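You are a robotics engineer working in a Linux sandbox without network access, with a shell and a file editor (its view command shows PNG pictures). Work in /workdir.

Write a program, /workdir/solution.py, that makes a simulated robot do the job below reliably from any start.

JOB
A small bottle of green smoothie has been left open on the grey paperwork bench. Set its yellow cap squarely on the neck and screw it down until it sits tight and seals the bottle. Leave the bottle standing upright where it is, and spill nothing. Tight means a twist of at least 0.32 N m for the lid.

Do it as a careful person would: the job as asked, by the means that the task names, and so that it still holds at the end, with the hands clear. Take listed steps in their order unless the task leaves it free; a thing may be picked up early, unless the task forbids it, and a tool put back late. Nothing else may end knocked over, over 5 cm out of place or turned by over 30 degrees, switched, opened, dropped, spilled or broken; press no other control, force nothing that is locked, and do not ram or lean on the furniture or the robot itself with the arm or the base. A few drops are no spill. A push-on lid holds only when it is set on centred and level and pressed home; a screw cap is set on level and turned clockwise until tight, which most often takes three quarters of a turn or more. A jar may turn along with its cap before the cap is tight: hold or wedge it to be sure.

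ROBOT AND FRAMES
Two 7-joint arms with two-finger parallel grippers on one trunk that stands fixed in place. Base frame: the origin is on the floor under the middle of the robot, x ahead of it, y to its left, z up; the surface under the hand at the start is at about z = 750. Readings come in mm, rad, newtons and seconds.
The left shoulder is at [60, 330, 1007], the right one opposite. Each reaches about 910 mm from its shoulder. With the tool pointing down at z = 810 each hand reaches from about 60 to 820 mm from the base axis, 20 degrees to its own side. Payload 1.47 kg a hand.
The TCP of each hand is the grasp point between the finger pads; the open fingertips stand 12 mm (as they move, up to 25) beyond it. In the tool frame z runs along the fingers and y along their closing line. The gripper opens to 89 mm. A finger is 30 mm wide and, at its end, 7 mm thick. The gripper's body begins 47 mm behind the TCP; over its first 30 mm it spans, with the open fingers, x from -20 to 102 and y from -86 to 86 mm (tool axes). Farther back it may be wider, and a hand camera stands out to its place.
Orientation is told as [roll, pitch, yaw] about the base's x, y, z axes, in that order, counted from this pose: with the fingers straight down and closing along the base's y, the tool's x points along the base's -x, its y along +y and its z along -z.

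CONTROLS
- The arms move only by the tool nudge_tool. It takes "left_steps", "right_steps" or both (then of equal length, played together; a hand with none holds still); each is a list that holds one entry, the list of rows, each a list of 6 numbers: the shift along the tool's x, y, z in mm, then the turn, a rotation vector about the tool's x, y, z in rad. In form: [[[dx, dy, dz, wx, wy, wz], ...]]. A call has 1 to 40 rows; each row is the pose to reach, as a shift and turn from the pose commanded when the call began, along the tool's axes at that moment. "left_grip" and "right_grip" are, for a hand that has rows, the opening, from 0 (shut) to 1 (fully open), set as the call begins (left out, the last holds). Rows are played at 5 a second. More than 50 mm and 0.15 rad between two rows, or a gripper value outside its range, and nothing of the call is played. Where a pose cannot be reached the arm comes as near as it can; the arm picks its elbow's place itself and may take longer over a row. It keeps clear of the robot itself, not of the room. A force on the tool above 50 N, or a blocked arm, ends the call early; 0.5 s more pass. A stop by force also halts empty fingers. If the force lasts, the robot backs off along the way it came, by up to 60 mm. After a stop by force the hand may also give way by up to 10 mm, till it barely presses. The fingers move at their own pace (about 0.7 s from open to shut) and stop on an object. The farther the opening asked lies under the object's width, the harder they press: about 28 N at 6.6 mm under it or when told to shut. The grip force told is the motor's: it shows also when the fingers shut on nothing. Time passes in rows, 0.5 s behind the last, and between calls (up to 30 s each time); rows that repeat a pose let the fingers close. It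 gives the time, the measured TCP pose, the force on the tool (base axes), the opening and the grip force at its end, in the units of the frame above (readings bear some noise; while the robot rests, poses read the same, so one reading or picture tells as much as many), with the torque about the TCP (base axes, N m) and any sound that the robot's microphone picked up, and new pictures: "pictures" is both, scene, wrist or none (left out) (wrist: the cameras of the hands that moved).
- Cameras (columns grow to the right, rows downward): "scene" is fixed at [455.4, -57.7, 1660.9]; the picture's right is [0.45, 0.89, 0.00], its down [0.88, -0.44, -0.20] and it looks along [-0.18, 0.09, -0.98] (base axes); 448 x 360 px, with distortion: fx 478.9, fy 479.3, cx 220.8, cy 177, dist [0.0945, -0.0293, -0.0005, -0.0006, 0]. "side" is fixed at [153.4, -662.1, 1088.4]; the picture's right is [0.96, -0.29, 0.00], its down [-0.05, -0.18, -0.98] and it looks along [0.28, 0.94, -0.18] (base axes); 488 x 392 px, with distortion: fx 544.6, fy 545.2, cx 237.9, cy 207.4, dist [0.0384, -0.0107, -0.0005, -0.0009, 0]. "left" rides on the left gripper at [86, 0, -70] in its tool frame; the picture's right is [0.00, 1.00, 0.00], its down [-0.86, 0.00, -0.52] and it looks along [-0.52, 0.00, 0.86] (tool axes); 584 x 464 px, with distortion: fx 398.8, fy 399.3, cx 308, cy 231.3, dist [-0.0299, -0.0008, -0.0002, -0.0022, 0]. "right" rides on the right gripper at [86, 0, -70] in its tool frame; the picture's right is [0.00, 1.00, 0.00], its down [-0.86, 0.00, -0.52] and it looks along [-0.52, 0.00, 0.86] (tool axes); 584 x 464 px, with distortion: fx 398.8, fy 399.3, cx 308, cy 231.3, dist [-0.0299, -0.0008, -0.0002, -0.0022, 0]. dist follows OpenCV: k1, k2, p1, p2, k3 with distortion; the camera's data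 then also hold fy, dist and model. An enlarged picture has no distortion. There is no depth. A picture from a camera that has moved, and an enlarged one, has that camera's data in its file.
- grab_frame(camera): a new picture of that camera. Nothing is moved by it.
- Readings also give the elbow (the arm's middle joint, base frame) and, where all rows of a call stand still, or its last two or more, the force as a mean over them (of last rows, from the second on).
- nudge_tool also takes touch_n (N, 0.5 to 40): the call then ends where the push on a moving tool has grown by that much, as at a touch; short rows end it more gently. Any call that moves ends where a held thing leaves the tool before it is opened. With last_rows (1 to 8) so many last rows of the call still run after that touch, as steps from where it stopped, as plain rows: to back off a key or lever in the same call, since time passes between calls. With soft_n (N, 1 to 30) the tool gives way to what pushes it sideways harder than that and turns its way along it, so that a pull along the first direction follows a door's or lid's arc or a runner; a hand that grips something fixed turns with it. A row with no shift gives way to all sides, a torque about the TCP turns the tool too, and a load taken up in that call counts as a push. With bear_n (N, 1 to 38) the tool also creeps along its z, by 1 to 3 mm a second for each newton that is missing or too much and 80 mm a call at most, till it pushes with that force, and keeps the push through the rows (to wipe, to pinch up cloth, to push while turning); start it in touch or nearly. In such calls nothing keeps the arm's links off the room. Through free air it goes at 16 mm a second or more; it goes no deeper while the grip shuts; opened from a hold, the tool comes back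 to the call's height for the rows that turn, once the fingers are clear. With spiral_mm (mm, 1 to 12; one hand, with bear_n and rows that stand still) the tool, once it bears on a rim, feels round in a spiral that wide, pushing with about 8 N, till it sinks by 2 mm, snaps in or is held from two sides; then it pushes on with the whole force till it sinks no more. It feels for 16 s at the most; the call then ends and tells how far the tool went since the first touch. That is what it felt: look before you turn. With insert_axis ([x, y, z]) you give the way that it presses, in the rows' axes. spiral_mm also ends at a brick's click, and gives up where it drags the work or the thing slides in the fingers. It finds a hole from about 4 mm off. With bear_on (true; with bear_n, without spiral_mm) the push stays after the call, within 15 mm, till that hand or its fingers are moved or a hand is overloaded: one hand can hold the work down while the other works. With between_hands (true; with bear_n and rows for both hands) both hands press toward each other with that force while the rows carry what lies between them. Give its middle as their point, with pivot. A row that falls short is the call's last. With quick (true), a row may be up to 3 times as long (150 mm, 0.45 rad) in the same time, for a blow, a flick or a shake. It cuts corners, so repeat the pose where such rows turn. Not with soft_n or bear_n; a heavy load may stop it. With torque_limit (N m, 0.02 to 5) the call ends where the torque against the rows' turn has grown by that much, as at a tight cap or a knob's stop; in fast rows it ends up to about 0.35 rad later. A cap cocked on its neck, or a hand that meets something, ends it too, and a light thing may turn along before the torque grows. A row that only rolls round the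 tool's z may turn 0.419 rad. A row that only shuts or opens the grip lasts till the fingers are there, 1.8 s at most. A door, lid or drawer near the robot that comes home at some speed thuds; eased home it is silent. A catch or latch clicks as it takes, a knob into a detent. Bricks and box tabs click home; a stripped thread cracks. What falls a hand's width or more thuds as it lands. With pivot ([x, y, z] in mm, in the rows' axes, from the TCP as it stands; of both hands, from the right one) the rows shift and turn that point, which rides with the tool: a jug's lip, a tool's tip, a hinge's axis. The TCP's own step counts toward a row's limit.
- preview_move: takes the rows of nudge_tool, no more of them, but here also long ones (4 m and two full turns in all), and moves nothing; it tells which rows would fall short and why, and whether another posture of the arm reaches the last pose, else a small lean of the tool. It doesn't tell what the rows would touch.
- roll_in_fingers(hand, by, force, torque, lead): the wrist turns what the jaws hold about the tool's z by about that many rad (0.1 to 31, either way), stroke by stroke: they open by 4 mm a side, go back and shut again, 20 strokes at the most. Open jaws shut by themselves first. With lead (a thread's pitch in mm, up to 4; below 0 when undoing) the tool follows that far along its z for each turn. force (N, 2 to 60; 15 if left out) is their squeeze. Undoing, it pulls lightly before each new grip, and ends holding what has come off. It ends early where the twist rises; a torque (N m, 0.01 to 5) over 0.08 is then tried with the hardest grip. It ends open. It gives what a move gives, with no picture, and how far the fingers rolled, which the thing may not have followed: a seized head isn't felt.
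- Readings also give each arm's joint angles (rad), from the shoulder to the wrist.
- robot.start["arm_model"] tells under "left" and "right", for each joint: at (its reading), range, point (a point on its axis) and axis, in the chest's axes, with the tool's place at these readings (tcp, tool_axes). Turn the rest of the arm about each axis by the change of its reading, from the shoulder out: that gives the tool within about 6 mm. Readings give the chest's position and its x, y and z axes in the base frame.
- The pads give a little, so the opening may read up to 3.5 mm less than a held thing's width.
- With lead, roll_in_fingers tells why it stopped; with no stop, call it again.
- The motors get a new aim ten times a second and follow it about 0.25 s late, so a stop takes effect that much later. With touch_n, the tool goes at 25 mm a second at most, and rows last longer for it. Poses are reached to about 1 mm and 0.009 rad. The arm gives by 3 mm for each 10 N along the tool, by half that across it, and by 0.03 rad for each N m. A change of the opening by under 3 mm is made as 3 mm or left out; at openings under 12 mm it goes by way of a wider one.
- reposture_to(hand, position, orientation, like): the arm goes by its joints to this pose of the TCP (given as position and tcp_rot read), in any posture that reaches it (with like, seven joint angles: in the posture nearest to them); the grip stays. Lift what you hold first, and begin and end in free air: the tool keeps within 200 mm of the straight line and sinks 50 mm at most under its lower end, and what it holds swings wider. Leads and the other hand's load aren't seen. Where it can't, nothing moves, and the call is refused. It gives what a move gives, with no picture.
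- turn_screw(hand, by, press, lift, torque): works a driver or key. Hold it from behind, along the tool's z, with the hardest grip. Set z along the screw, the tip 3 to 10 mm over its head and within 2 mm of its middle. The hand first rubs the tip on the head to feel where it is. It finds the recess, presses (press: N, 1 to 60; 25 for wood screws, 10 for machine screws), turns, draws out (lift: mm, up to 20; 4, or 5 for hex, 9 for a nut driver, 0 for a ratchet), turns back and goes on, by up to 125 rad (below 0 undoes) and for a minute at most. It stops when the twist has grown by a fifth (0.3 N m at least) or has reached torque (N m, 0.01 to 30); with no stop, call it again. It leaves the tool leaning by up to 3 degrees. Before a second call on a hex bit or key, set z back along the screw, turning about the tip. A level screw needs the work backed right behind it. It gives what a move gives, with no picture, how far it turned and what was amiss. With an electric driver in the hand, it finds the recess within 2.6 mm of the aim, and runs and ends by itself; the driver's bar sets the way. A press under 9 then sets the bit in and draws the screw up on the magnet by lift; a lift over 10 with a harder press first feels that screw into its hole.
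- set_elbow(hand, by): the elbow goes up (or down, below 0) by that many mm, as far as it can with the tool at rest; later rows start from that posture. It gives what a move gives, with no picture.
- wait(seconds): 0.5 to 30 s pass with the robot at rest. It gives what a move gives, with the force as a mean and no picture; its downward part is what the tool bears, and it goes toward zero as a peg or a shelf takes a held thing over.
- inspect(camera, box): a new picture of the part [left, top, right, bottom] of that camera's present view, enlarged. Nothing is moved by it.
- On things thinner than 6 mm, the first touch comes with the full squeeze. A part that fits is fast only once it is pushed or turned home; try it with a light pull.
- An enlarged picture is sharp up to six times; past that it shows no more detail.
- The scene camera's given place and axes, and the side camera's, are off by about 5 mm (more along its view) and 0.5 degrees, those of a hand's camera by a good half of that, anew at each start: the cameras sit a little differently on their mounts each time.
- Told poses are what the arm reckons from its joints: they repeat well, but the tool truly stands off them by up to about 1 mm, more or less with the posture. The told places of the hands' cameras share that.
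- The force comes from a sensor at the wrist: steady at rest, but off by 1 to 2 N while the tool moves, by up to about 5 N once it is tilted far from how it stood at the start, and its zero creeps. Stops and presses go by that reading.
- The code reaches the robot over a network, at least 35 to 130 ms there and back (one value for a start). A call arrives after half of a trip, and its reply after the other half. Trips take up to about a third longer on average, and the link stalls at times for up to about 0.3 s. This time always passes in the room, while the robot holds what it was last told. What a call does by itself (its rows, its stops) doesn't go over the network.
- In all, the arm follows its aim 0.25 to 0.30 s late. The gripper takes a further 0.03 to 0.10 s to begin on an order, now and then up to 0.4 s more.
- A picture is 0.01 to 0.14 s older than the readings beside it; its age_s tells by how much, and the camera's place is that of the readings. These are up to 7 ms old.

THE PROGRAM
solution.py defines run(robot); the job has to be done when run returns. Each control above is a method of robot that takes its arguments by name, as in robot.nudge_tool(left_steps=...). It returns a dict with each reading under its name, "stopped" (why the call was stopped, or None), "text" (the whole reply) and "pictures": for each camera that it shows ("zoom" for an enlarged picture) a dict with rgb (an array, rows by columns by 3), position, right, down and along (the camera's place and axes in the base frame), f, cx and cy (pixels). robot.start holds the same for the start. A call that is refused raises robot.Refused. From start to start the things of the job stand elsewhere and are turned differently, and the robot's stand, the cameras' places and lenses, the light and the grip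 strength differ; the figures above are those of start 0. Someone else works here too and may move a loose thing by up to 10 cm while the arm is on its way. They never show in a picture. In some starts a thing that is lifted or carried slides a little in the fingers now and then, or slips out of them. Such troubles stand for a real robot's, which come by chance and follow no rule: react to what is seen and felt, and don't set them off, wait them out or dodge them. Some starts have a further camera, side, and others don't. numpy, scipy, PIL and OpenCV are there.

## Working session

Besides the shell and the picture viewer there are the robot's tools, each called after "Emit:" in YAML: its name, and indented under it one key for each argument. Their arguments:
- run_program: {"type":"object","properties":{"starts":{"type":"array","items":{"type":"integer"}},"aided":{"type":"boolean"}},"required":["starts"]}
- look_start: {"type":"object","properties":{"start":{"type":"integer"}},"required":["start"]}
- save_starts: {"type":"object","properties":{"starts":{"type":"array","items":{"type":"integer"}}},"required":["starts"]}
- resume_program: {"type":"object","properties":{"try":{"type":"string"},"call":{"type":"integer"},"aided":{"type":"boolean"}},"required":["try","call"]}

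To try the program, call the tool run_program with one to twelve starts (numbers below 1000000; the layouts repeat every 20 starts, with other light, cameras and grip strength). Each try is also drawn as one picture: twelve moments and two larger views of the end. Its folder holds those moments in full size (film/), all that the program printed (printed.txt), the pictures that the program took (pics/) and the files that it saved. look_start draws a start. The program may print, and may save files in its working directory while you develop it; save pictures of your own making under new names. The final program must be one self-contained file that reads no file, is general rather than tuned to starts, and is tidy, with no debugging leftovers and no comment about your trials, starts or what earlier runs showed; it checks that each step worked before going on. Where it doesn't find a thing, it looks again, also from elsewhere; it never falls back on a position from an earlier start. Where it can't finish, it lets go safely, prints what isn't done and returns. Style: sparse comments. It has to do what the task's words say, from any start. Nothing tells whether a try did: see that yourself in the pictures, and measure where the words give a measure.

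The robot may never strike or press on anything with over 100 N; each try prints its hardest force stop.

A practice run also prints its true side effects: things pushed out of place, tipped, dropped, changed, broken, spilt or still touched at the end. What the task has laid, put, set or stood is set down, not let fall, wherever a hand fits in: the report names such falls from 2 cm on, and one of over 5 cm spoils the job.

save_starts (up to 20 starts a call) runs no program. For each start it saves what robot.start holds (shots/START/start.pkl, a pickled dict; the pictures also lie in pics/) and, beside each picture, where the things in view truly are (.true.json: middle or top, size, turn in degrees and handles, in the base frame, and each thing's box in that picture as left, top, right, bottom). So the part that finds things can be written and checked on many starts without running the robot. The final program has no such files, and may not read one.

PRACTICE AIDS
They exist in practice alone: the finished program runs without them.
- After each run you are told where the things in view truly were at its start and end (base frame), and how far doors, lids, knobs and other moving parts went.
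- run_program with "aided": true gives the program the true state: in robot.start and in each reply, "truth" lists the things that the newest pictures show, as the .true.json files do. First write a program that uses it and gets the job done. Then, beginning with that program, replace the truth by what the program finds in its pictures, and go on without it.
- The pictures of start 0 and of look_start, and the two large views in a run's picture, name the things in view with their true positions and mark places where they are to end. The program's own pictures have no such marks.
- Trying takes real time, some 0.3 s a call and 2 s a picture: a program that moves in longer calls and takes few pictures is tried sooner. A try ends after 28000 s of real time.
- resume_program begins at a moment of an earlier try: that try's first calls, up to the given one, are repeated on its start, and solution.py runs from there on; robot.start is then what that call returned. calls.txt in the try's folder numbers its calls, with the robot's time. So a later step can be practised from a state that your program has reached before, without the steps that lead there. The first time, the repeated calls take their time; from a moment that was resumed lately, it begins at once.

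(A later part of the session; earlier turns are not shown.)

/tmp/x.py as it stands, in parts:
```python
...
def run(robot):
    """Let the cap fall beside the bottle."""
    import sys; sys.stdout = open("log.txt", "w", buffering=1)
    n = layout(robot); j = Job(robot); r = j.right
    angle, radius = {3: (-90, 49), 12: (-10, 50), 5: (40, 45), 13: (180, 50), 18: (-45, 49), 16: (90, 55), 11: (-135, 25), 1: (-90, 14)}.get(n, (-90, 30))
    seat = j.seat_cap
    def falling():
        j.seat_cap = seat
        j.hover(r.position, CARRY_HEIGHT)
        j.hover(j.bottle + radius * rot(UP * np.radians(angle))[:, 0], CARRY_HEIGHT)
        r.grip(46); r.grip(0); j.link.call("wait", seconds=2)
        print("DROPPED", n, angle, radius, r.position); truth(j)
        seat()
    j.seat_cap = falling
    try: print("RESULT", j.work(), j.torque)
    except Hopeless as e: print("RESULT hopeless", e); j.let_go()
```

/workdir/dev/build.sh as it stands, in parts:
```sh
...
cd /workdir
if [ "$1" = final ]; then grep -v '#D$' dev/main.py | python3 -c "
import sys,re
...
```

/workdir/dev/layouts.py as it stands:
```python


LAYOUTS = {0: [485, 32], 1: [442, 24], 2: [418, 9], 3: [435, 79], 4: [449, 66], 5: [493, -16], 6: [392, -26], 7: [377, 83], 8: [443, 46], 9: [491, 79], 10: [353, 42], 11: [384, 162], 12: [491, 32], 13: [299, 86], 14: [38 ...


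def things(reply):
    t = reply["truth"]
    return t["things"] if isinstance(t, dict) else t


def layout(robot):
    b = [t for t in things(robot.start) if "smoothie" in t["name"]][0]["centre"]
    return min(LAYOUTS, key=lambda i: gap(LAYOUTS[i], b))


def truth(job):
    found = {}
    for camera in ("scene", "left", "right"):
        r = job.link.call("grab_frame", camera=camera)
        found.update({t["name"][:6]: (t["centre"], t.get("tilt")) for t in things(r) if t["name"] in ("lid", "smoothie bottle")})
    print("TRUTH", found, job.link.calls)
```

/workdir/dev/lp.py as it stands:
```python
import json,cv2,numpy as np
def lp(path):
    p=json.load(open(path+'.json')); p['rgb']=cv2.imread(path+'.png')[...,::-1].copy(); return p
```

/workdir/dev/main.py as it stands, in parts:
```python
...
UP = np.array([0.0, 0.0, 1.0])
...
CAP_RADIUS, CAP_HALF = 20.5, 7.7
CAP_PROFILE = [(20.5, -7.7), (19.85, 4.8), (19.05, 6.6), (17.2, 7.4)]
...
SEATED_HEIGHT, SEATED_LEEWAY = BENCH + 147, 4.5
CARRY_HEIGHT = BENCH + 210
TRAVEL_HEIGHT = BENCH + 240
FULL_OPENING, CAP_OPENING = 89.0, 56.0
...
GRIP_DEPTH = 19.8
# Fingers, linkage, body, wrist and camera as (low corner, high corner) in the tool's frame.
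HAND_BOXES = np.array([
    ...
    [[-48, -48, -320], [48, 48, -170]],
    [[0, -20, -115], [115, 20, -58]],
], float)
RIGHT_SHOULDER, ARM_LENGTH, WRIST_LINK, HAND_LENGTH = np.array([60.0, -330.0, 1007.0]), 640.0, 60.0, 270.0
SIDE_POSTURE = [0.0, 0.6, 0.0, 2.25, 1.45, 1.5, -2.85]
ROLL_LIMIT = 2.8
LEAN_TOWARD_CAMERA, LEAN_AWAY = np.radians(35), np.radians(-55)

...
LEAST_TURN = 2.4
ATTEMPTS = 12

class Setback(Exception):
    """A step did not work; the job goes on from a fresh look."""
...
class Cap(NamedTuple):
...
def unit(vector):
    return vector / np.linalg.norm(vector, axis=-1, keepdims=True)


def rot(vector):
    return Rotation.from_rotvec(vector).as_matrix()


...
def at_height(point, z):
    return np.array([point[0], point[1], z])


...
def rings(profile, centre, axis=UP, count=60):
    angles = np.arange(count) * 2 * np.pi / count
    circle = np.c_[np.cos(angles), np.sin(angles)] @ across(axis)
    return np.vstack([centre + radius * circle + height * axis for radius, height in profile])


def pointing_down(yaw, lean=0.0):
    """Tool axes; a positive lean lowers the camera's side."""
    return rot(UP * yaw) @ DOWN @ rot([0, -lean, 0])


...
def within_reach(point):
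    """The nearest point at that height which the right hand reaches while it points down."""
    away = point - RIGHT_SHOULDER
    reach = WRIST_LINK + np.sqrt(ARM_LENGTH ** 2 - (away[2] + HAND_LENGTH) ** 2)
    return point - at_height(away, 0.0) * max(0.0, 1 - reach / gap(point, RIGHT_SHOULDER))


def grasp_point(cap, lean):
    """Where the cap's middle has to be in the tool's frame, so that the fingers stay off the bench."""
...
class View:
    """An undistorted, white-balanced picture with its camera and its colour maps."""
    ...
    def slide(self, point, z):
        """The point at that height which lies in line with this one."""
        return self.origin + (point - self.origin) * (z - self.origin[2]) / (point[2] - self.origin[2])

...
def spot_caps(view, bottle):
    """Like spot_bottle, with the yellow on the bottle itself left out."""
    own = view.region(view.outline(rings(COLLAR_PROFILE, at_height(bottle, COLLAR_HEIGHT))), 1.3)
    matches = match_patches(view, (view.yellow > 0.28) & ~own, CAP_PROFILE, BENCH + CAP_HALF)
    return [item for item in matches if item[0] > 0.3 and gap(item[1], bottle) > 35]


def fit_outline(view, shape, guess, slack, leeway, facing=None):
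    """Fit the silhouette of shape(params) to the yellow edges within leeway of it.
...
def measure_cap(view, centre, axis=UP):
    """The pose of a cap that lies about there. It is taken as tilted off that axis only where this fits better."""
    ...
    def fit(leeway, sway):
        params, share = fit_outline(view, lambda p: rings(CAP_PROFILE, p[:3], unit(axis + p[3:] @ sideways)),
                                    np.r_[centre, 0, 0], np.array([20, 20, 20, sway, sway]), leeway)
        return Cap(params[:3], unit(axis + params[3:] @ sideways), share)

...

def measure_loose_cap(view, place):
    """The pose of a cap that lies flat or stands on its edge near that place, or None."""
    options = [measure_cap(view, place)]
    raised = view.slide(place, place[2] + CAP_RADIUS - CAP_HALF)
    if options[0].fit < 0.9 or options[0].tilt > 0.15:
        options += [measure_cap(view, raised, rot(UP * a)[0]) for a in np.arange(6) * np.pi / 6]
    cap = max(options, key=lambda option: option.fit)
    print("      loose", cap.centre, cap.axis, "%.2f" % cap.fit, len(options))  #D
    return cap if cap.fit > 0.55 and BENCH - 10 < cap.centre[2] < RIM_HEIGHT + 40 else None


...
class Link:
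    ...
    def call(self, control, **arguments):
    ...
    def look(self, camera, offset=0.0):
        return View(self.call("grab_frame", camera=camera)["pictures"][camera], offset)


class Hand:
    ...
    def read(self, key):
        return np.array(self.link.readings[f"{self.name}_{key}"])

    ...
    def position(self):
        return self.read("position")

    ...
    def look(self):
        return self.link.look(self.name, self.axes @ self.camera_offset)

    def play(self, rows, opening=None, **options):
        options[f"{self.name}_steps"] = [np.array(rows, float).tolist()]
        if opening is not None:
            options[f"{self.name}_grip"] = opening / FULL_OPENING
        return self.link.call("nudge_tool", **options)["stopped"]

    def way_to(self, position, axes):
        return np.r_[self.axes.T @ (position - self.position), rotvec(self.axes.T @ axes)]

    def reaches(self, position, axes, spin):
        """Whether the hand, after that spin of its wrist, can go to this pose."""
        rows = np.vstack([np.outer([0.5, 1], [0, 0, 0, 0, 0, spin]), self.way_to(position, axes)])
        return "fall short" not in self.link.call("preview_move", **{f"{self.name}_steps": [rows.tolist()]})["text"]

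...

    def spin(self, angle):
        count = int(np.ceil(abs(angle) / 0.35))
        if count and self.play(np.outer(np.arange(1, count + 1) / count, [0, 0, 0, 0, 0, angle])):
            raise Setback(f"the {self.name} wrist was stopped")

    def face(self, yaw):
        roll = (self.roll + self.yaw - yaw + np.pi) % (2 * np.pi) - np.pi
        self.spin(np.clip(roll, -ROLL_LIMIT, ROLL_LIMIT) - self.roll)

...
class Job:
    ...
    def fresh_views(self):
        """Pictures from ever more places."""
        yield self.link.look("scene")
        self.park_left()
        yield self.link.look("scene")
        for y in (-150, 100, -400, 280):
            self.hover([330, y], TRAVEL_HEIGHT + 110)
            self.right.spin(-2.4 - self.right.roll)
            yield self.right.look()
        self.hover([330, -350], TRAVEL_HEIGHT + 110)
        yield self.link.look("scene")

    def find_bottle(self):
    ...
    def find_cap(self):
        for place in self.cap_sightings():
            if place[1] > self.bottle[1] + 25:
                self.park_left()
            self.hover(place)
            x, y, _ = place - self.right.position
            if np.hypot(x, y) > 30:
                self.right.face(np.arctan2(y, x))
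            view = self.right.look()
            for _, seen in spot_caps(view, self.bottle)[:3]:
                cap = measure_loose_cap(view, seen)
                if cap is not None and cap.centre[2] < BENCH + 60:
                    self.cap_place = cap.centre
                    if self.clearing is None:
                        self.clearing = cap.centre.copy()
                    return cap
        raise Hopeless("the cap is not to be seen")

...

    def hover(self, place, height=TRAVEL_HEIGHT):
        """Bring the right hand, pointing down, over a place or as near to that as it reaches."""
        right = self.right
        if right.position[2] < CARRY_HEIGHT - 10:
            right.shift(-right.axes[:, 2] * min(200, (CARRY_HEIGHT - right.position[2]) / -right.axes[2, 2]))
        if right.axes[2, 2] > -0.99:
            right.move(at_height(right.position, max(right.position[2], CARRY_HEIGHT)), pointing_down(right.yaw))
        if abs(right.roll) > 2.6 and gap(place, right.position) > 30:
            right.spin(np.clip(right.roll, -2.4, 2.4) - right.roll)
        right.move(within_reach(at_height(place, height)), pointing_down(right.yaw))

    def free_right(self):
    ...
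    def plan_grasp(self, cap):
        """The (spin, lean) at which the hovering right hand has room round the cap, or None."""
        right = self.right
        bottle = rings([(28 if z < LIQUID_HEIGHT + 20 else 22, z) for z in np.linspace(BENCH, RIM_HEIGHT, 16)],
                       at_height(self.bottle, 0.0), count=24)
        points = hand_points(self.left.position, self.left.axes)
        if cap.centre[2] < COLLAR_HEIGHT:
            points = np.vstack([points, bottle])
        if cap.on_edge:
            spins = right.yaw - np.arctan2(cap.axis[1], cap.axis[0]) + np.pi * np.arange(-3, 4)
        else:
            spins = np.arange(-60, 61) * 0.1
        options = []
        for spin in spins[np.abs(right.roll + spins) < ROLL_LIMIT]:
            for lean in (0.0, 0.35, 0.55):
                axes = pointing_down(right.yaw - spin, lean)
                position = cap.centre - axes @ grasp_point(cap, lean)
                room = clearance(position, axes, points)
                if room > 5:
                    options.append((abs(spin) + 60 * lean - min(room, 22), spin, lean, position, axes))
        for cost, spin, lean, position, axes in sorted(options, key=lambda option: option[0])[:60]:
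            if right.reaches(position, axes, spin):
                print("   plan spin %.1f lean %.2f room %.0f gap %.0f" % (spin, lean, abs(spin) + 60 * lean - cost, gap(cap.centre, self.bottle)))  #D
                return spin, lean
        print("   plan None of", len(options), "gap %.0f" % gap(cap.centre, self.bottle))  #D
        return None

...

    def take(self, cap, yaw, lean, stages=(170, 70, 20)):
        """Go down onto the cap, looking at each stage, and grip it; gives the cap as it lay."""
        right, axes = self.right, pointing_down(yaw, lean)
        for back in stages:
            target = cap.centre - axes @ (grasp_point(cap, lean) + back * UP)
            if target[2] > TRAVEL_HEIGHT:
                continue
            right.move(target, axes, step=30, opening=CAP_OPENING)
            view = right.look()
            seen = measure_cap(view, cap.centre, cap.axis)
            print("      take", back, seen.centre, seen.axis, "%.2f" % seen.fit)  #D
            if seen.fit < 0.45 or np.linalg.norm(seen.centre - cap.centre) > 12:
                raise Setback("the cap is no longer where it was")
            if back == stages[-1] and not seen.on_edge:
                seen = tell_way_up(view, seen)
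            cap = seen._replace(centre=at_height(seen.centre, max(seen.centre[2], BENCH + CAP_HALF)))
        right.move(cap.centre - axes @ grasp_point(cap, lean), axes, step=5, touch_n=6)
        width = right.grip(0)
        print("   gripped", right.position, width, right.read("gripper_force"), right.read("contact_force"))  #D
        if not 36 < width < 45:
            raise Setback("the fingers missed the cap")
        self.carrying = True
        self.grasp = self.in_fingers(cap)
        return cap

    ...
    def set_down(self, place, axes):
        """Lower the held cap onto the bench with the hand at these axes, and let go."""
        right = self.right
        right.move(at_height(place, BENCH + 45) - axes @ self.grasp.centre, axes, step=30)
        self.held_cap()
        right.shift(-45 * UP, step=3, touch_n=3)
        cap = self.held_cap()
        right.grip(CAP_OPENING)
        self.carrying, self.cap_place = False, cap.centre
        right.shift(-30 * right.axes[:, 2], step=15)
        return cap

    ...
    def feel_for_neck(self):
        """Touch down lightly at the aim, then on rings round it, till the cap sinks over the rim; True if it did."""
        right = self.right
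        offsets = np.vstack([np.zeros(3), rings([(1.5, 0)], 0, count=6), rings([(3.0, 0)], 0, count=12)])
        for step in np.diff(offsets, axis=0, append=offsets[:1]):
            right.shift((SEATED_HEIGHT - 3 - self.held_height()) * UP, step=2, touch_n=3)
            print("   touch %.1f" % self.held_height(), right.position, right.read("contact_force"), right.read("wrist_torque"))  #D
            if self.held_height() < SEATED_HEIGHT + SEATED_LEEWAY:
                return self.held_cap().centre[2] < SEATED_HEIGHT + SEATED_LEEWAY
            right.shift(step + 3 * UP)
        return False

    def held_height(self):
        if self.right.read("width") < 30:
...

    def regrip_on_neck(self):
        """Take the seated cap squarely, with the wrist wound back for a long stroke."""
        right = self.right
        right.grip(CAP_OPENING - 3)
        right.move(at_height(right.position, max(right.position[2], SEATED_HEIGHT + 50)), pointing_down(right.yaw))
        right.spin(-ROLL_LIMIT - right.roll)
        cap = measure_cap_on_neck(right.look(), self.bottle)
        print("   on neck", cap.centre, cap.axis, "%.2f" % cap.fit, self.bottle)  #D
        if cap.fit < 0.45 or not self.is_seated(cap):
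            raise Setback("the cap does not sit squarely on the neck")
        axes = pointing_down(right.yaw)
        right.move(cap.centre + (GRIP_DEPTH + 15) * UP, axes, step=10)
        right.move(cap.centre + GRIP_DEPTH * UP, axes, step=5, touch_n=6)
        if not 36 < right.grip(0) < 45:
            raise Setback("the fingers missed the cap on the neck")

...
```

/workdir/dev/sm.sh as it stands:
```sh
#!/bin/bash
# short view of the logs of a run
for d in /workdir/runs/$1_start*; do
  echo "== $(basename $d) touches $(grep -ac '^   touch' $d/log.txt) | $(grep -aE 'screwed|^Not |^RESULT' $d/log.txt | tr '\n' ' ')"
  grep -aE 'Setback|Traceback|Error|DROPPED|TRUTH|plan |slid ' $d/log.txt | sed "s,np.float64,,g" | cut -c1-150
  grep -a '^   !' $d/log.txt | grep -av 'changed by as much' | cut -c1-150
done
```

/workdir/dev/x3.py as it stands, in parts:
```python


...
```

View /tmp/e.png

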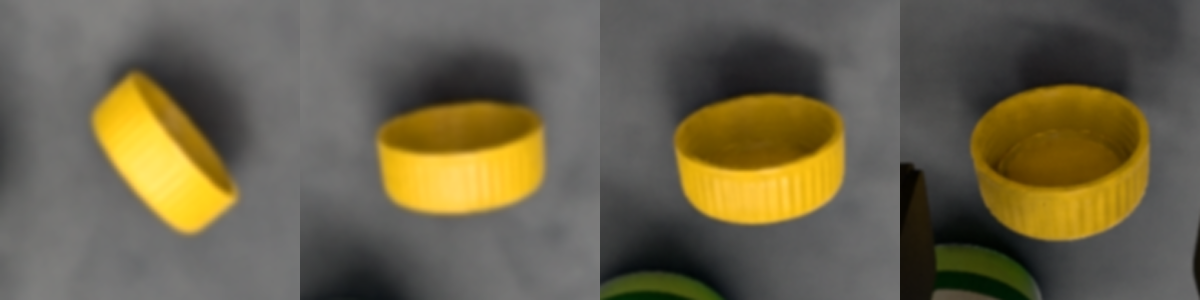

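```bash
cd /workdir; python3 - <<'EOF'
p='dev/main.py'
t=open(p).read()
def rep(a,b,n=1):
    global t
    assert t.count(a)==n,(a,t.count(a))
    t=t.replace(a,b)
rep("# Fingers, linkage, body, wrist and camera as (low corner, high corner) in the tool's frame.",
    "# Fingers, linkage, body, wrist, camera and the block opposite it, as (low corner, high corner) in the tool's frame.")
rep('''    [[0, -20, -115], [115, 20, -58]],
''','''    [[0, -20, -115], [115, 20, -58]],
    [[-56, -18, -123], [0, 18, -82]],
''')
rep("ATTEMPTS = 12","ATTEMPTS = 16")
rep("SIDE_POSTURE = [","APPROACH_STAGES = (170, 70, 20)\nSIDE_POSTURE = [")
rep("stages=(170, 70, 20)","stages=APPROACH_STAGES")
a=t.index('def measure_loose_cap('); b=t.index('    cap = max(options, key=lambda option: option.fit)')
t=t[:a]+'''def measure_standing_cap(view, centre, axis):
    """The pose of a cap that stands on its edge about there."""
    axis = unit(at_height(axis, 0.0))
    fits = [fit_outline(view, lambda p: rings(CAP_PROFILE, p[:3], rot(p[3] * UP) @ axis), np.r_[centre, 0],
                        np.array([20, 20, 20, 0.3]), leeway) for leeway in (3, 12)]
    params, share = max(fits, key=lambda fit: fit[1])
    return Cap(params[:3], rot(params[3] * UP) @ axis, share)


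def measure_loose_cap(view, place):
    """The pose of a cap that lies flat or stands on its edge near that place, or None."""
    options = [measure_cap(view, place, axis) for axis in (UP, -UP)]
    if not any(option.fit > 0.9 and option.tilt < 0.15 for option in options):
        raised = view.slide(place, place[2] + CAP_RADIUS - CAP_HALF)
        options += [measure_standing_cap(view, raised, axis) for axis in rings([(1, 0)], 0, count=8)]
'''+t[b:]
rep("    cap = max(options, key=lambda option: option.fit)\n","    cap = max(options, key=lambda option: option.fit - 0.1 * np.sin(2 * option.tilt))\n")
rep("            seen = measure_cap(view, cap.centre, cap.axis)\n","            seen = (measure_standing_cap if cap.on_edge else measure_cap)(view, cap.centre, cap.axis)\n")

a=t.index('    def reaches(self'); b=t.index('    def spin(self')
t=t[:a]+'''    def reaches(self, spin, positions, axes):
        """Whether the hand, after that spin of its wrist, can go through these poses."""
        rows = np.vstack([np.outer([0.5, 1], [0, 0, 0, 0, 0, spin])] + [self.way_to(p, axes) for p in positions])
        return "fall short" not in self.link.call("preview_move", **{f"{self.name}_steps": [rows.tolist()]})["text"]

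    def go(self, position, axes=None, step=35.0, **options):
        """Go straight toward a pose, as far as the hand gets; gives why it was stopped."""
        way = self.way_to(position, self.axes if axes is None else axes)
        count = int(np.clip(np.ceil(max(np.linalg.norm(way[:3]) / step, np.linalg.norm(way[3:]) / 0.14)), 1, 40))
        return self.play(np.outer(np.arange(1, count + 1) / count, way), **options)

    def move(self, position, axes=None, **options):
        """Like go, but the pose has to be reached."""
        axes = self.axes if axes is None else axes
        stopped = self.go(position, axes, **options)
        rest = self.way_to(position, axes)
        if np.linalg.norm(rest[:3]) > 8 or np.linalg.norm(rest[3:]) > 0.06:
            print("   SHORT", self.link.calls, position, self.position, self.read("contact_force"), [l[:200] for l in self.link.readings["text"].split("\\n") if "short" in l or "row" in l])  #D
            raise Setback(f"the {self.name} hand did not get there ({stopped or 'it is blocked or out of reach'})")

    def shift(self, way, **options):
        self.move(self.position + way, **options)

    def touch_down(self, depth):
        self.go(self.position - depth * UP, step=2, touch_n=3)

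'''+t[b:]
rep("            right.shift(-right.axes[:, 2] * min(200, (CARRY_HEIGHT - right.position[2]) / -right.axes[2, 2]))\n",
    "            back = min(200, (CARRY_HEIGHT - right.position[2]) / -right.axes[2, 2])\n            right.go(right.position - back * right.axes[:, 2])\n")
rep("            right.move(at_height(right.position, max(right.position[2], CARRY_HEIGHT)), pointing_down(right.yaw))\n",
    "            raised = at_height(right.position, max(right.position[2], CARRY_HEIGHT))\n            right.move(within_reach(raised), pointing_down(right.yaw))\n")
rep("            if right.reaches(position, axes, spin):\n","            if right.reaches(spin, [position - back * axes[:, 2] for back in stages_for(position, axes)] + [position], axes):\n")
rep("            right.move(target, axes, step=30, opening=CAP_OPENING)\n","            right.move(target, axes, step=30, opening=CAP_OPENING, touch_n=8)\n")
rep("        right.move(cap.centre - axes @ grasp_point(cap, lean), axes, step=5, touch_n=6)\n","        right.go(cap.centre - axes @ grasp_point(cap, lean), axes, step=5, touch_n=6)\n")
rep("        right.shift(-45 * UP, step=3, touch_n=3)\n","        right.touch_down(45)\n")
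rep("            right.shift((SEATED_HEIGHT - 3 - self.held_height()) * UP, step=2, touch_n=3)\n","            right.touch_down(self.held_height() - SEATED_HEIGHT + 3)\n")
rep("        right.move(cap.centre + GRIP_DEPTH * UP, axes, step=5, touch_n=6)\n","        right.go(cap.centre + GRIP_DEPTH * UP, axes, step=5, touch_n=6)\n")
rep("            if right.reaches(spin, [position - back * axes[:, 2] for back in stages_for(position, axes)] + [position], axes):\n",
    "            start = position - min(APPROACH_STAGES[0], TRAVEL_HEIGHT - position[2]) * axes[:, 2]\n            if right.reaches(spin, [start, position], axes):\n")

rep('''        for y in (-150, 100, -400, 280):
            self.hover([330, y], TRAVEL_HEIGHT + 110)
            self.right.spin(-2.4 - self.right.roll)
            yield self.right.look()
        self.hover([330, -350], TRAVEL_HEIGHT + 110)
        yield self.link.look("scene")
''','''        for y, yaw in SEARCH_POSES:
            self.hover([380, y], TRAVEL_HEIGHT + 80, strict=False)
            self.right.face(yaw)
            yield self.right.look()
        yield self.link.look("scene")
''')
rep("ROLL_LIMIT = 2.8\n","SEARCH_POSES = [(-150, 1.0), (100, 0.0), (200, 1.6), (150, -1.6), (-100, -1.6), (-350, 0.0)]  # (y, yaw)\nROLL_LIMIT = 2.8\n")
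rep("            self.hover(place)\n            x, y, _ =","            self.hover(place, strict=False)\n            x, y, _ =")
rep("    def hover(self, place, height=TRAVEL_HEIGHT):","    def hover(self, place, height=TRAVEL_HEIGHT, strict=True):")
rep("        right.move(within_reach(at_height(place, height)), pointing_down(right.yaw))\n","        (right.move if strict else right.go)(within_reach(at_height(place, height)), pointing_down(right.yaw))\n")
open(p,'w').write(t)
EOF
grep -n 'touch_n' dev/main.py | cut -c1-140; cat > dev/t9.py <<'EOF'
import sys; sys.path.insert(0,'dev')
from lp import lp
import numpy as np
import main as m
for f,b in (('019_start16/pics/164_right',[380,138,883.]),('019_start16/pics/201_right',[380,138,883.]),('019_start5/pics/058_right',[493,-17,883.]),('019_start5/pics/102_right',[496,-17,883.])):
    v=m.View(lp('runs/'+f)); 
    for s,pl in m.spot_caps(v,np.array(b))[:1]: m.measure_loose_cap(v,pl)
EOF
python3 dev/t9.py; python3 - <<'EOF'
p='/workdir/dev/x3.py'
t=open(p).read()
t=t.replace("13: (180, 50)","13: (-150, 50), 14: (-60, 49), 19: (180, 50), 9: (20, 45)")
open(p,'w').write(t)
EOF
cat dev/layouts.py dev/x3.py > /tmp/x.py; dev/build.sh debug /tmp/x.py; sed -i 's/|plan /|SHORT|plan /; s/cut -c1-150$/cut -c1-150/' dev/sm.sh
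```

```text
464:        self.go(self.position - depth * UP, step=2, touch_n=3)
794:            right.move(target, axes, step=30, opening=CAP_OPENING, touch_n=8)
803:        right.go(cap.centre - axes @ grasp_point(cap, lean), axes, step=5, touch_n=6)
923:        right.go(cap.centre + GRIP_DEPTH * UP, axes, step=5, touch_n=6)
      loose [377.23 222.55 772.68] [ 0.55 -0.84  0.  ] 1.00 10
      loose [547.59 -64.21 758.77] [ 0.  0. -1.] 1.00 2
1024 solution.py
```

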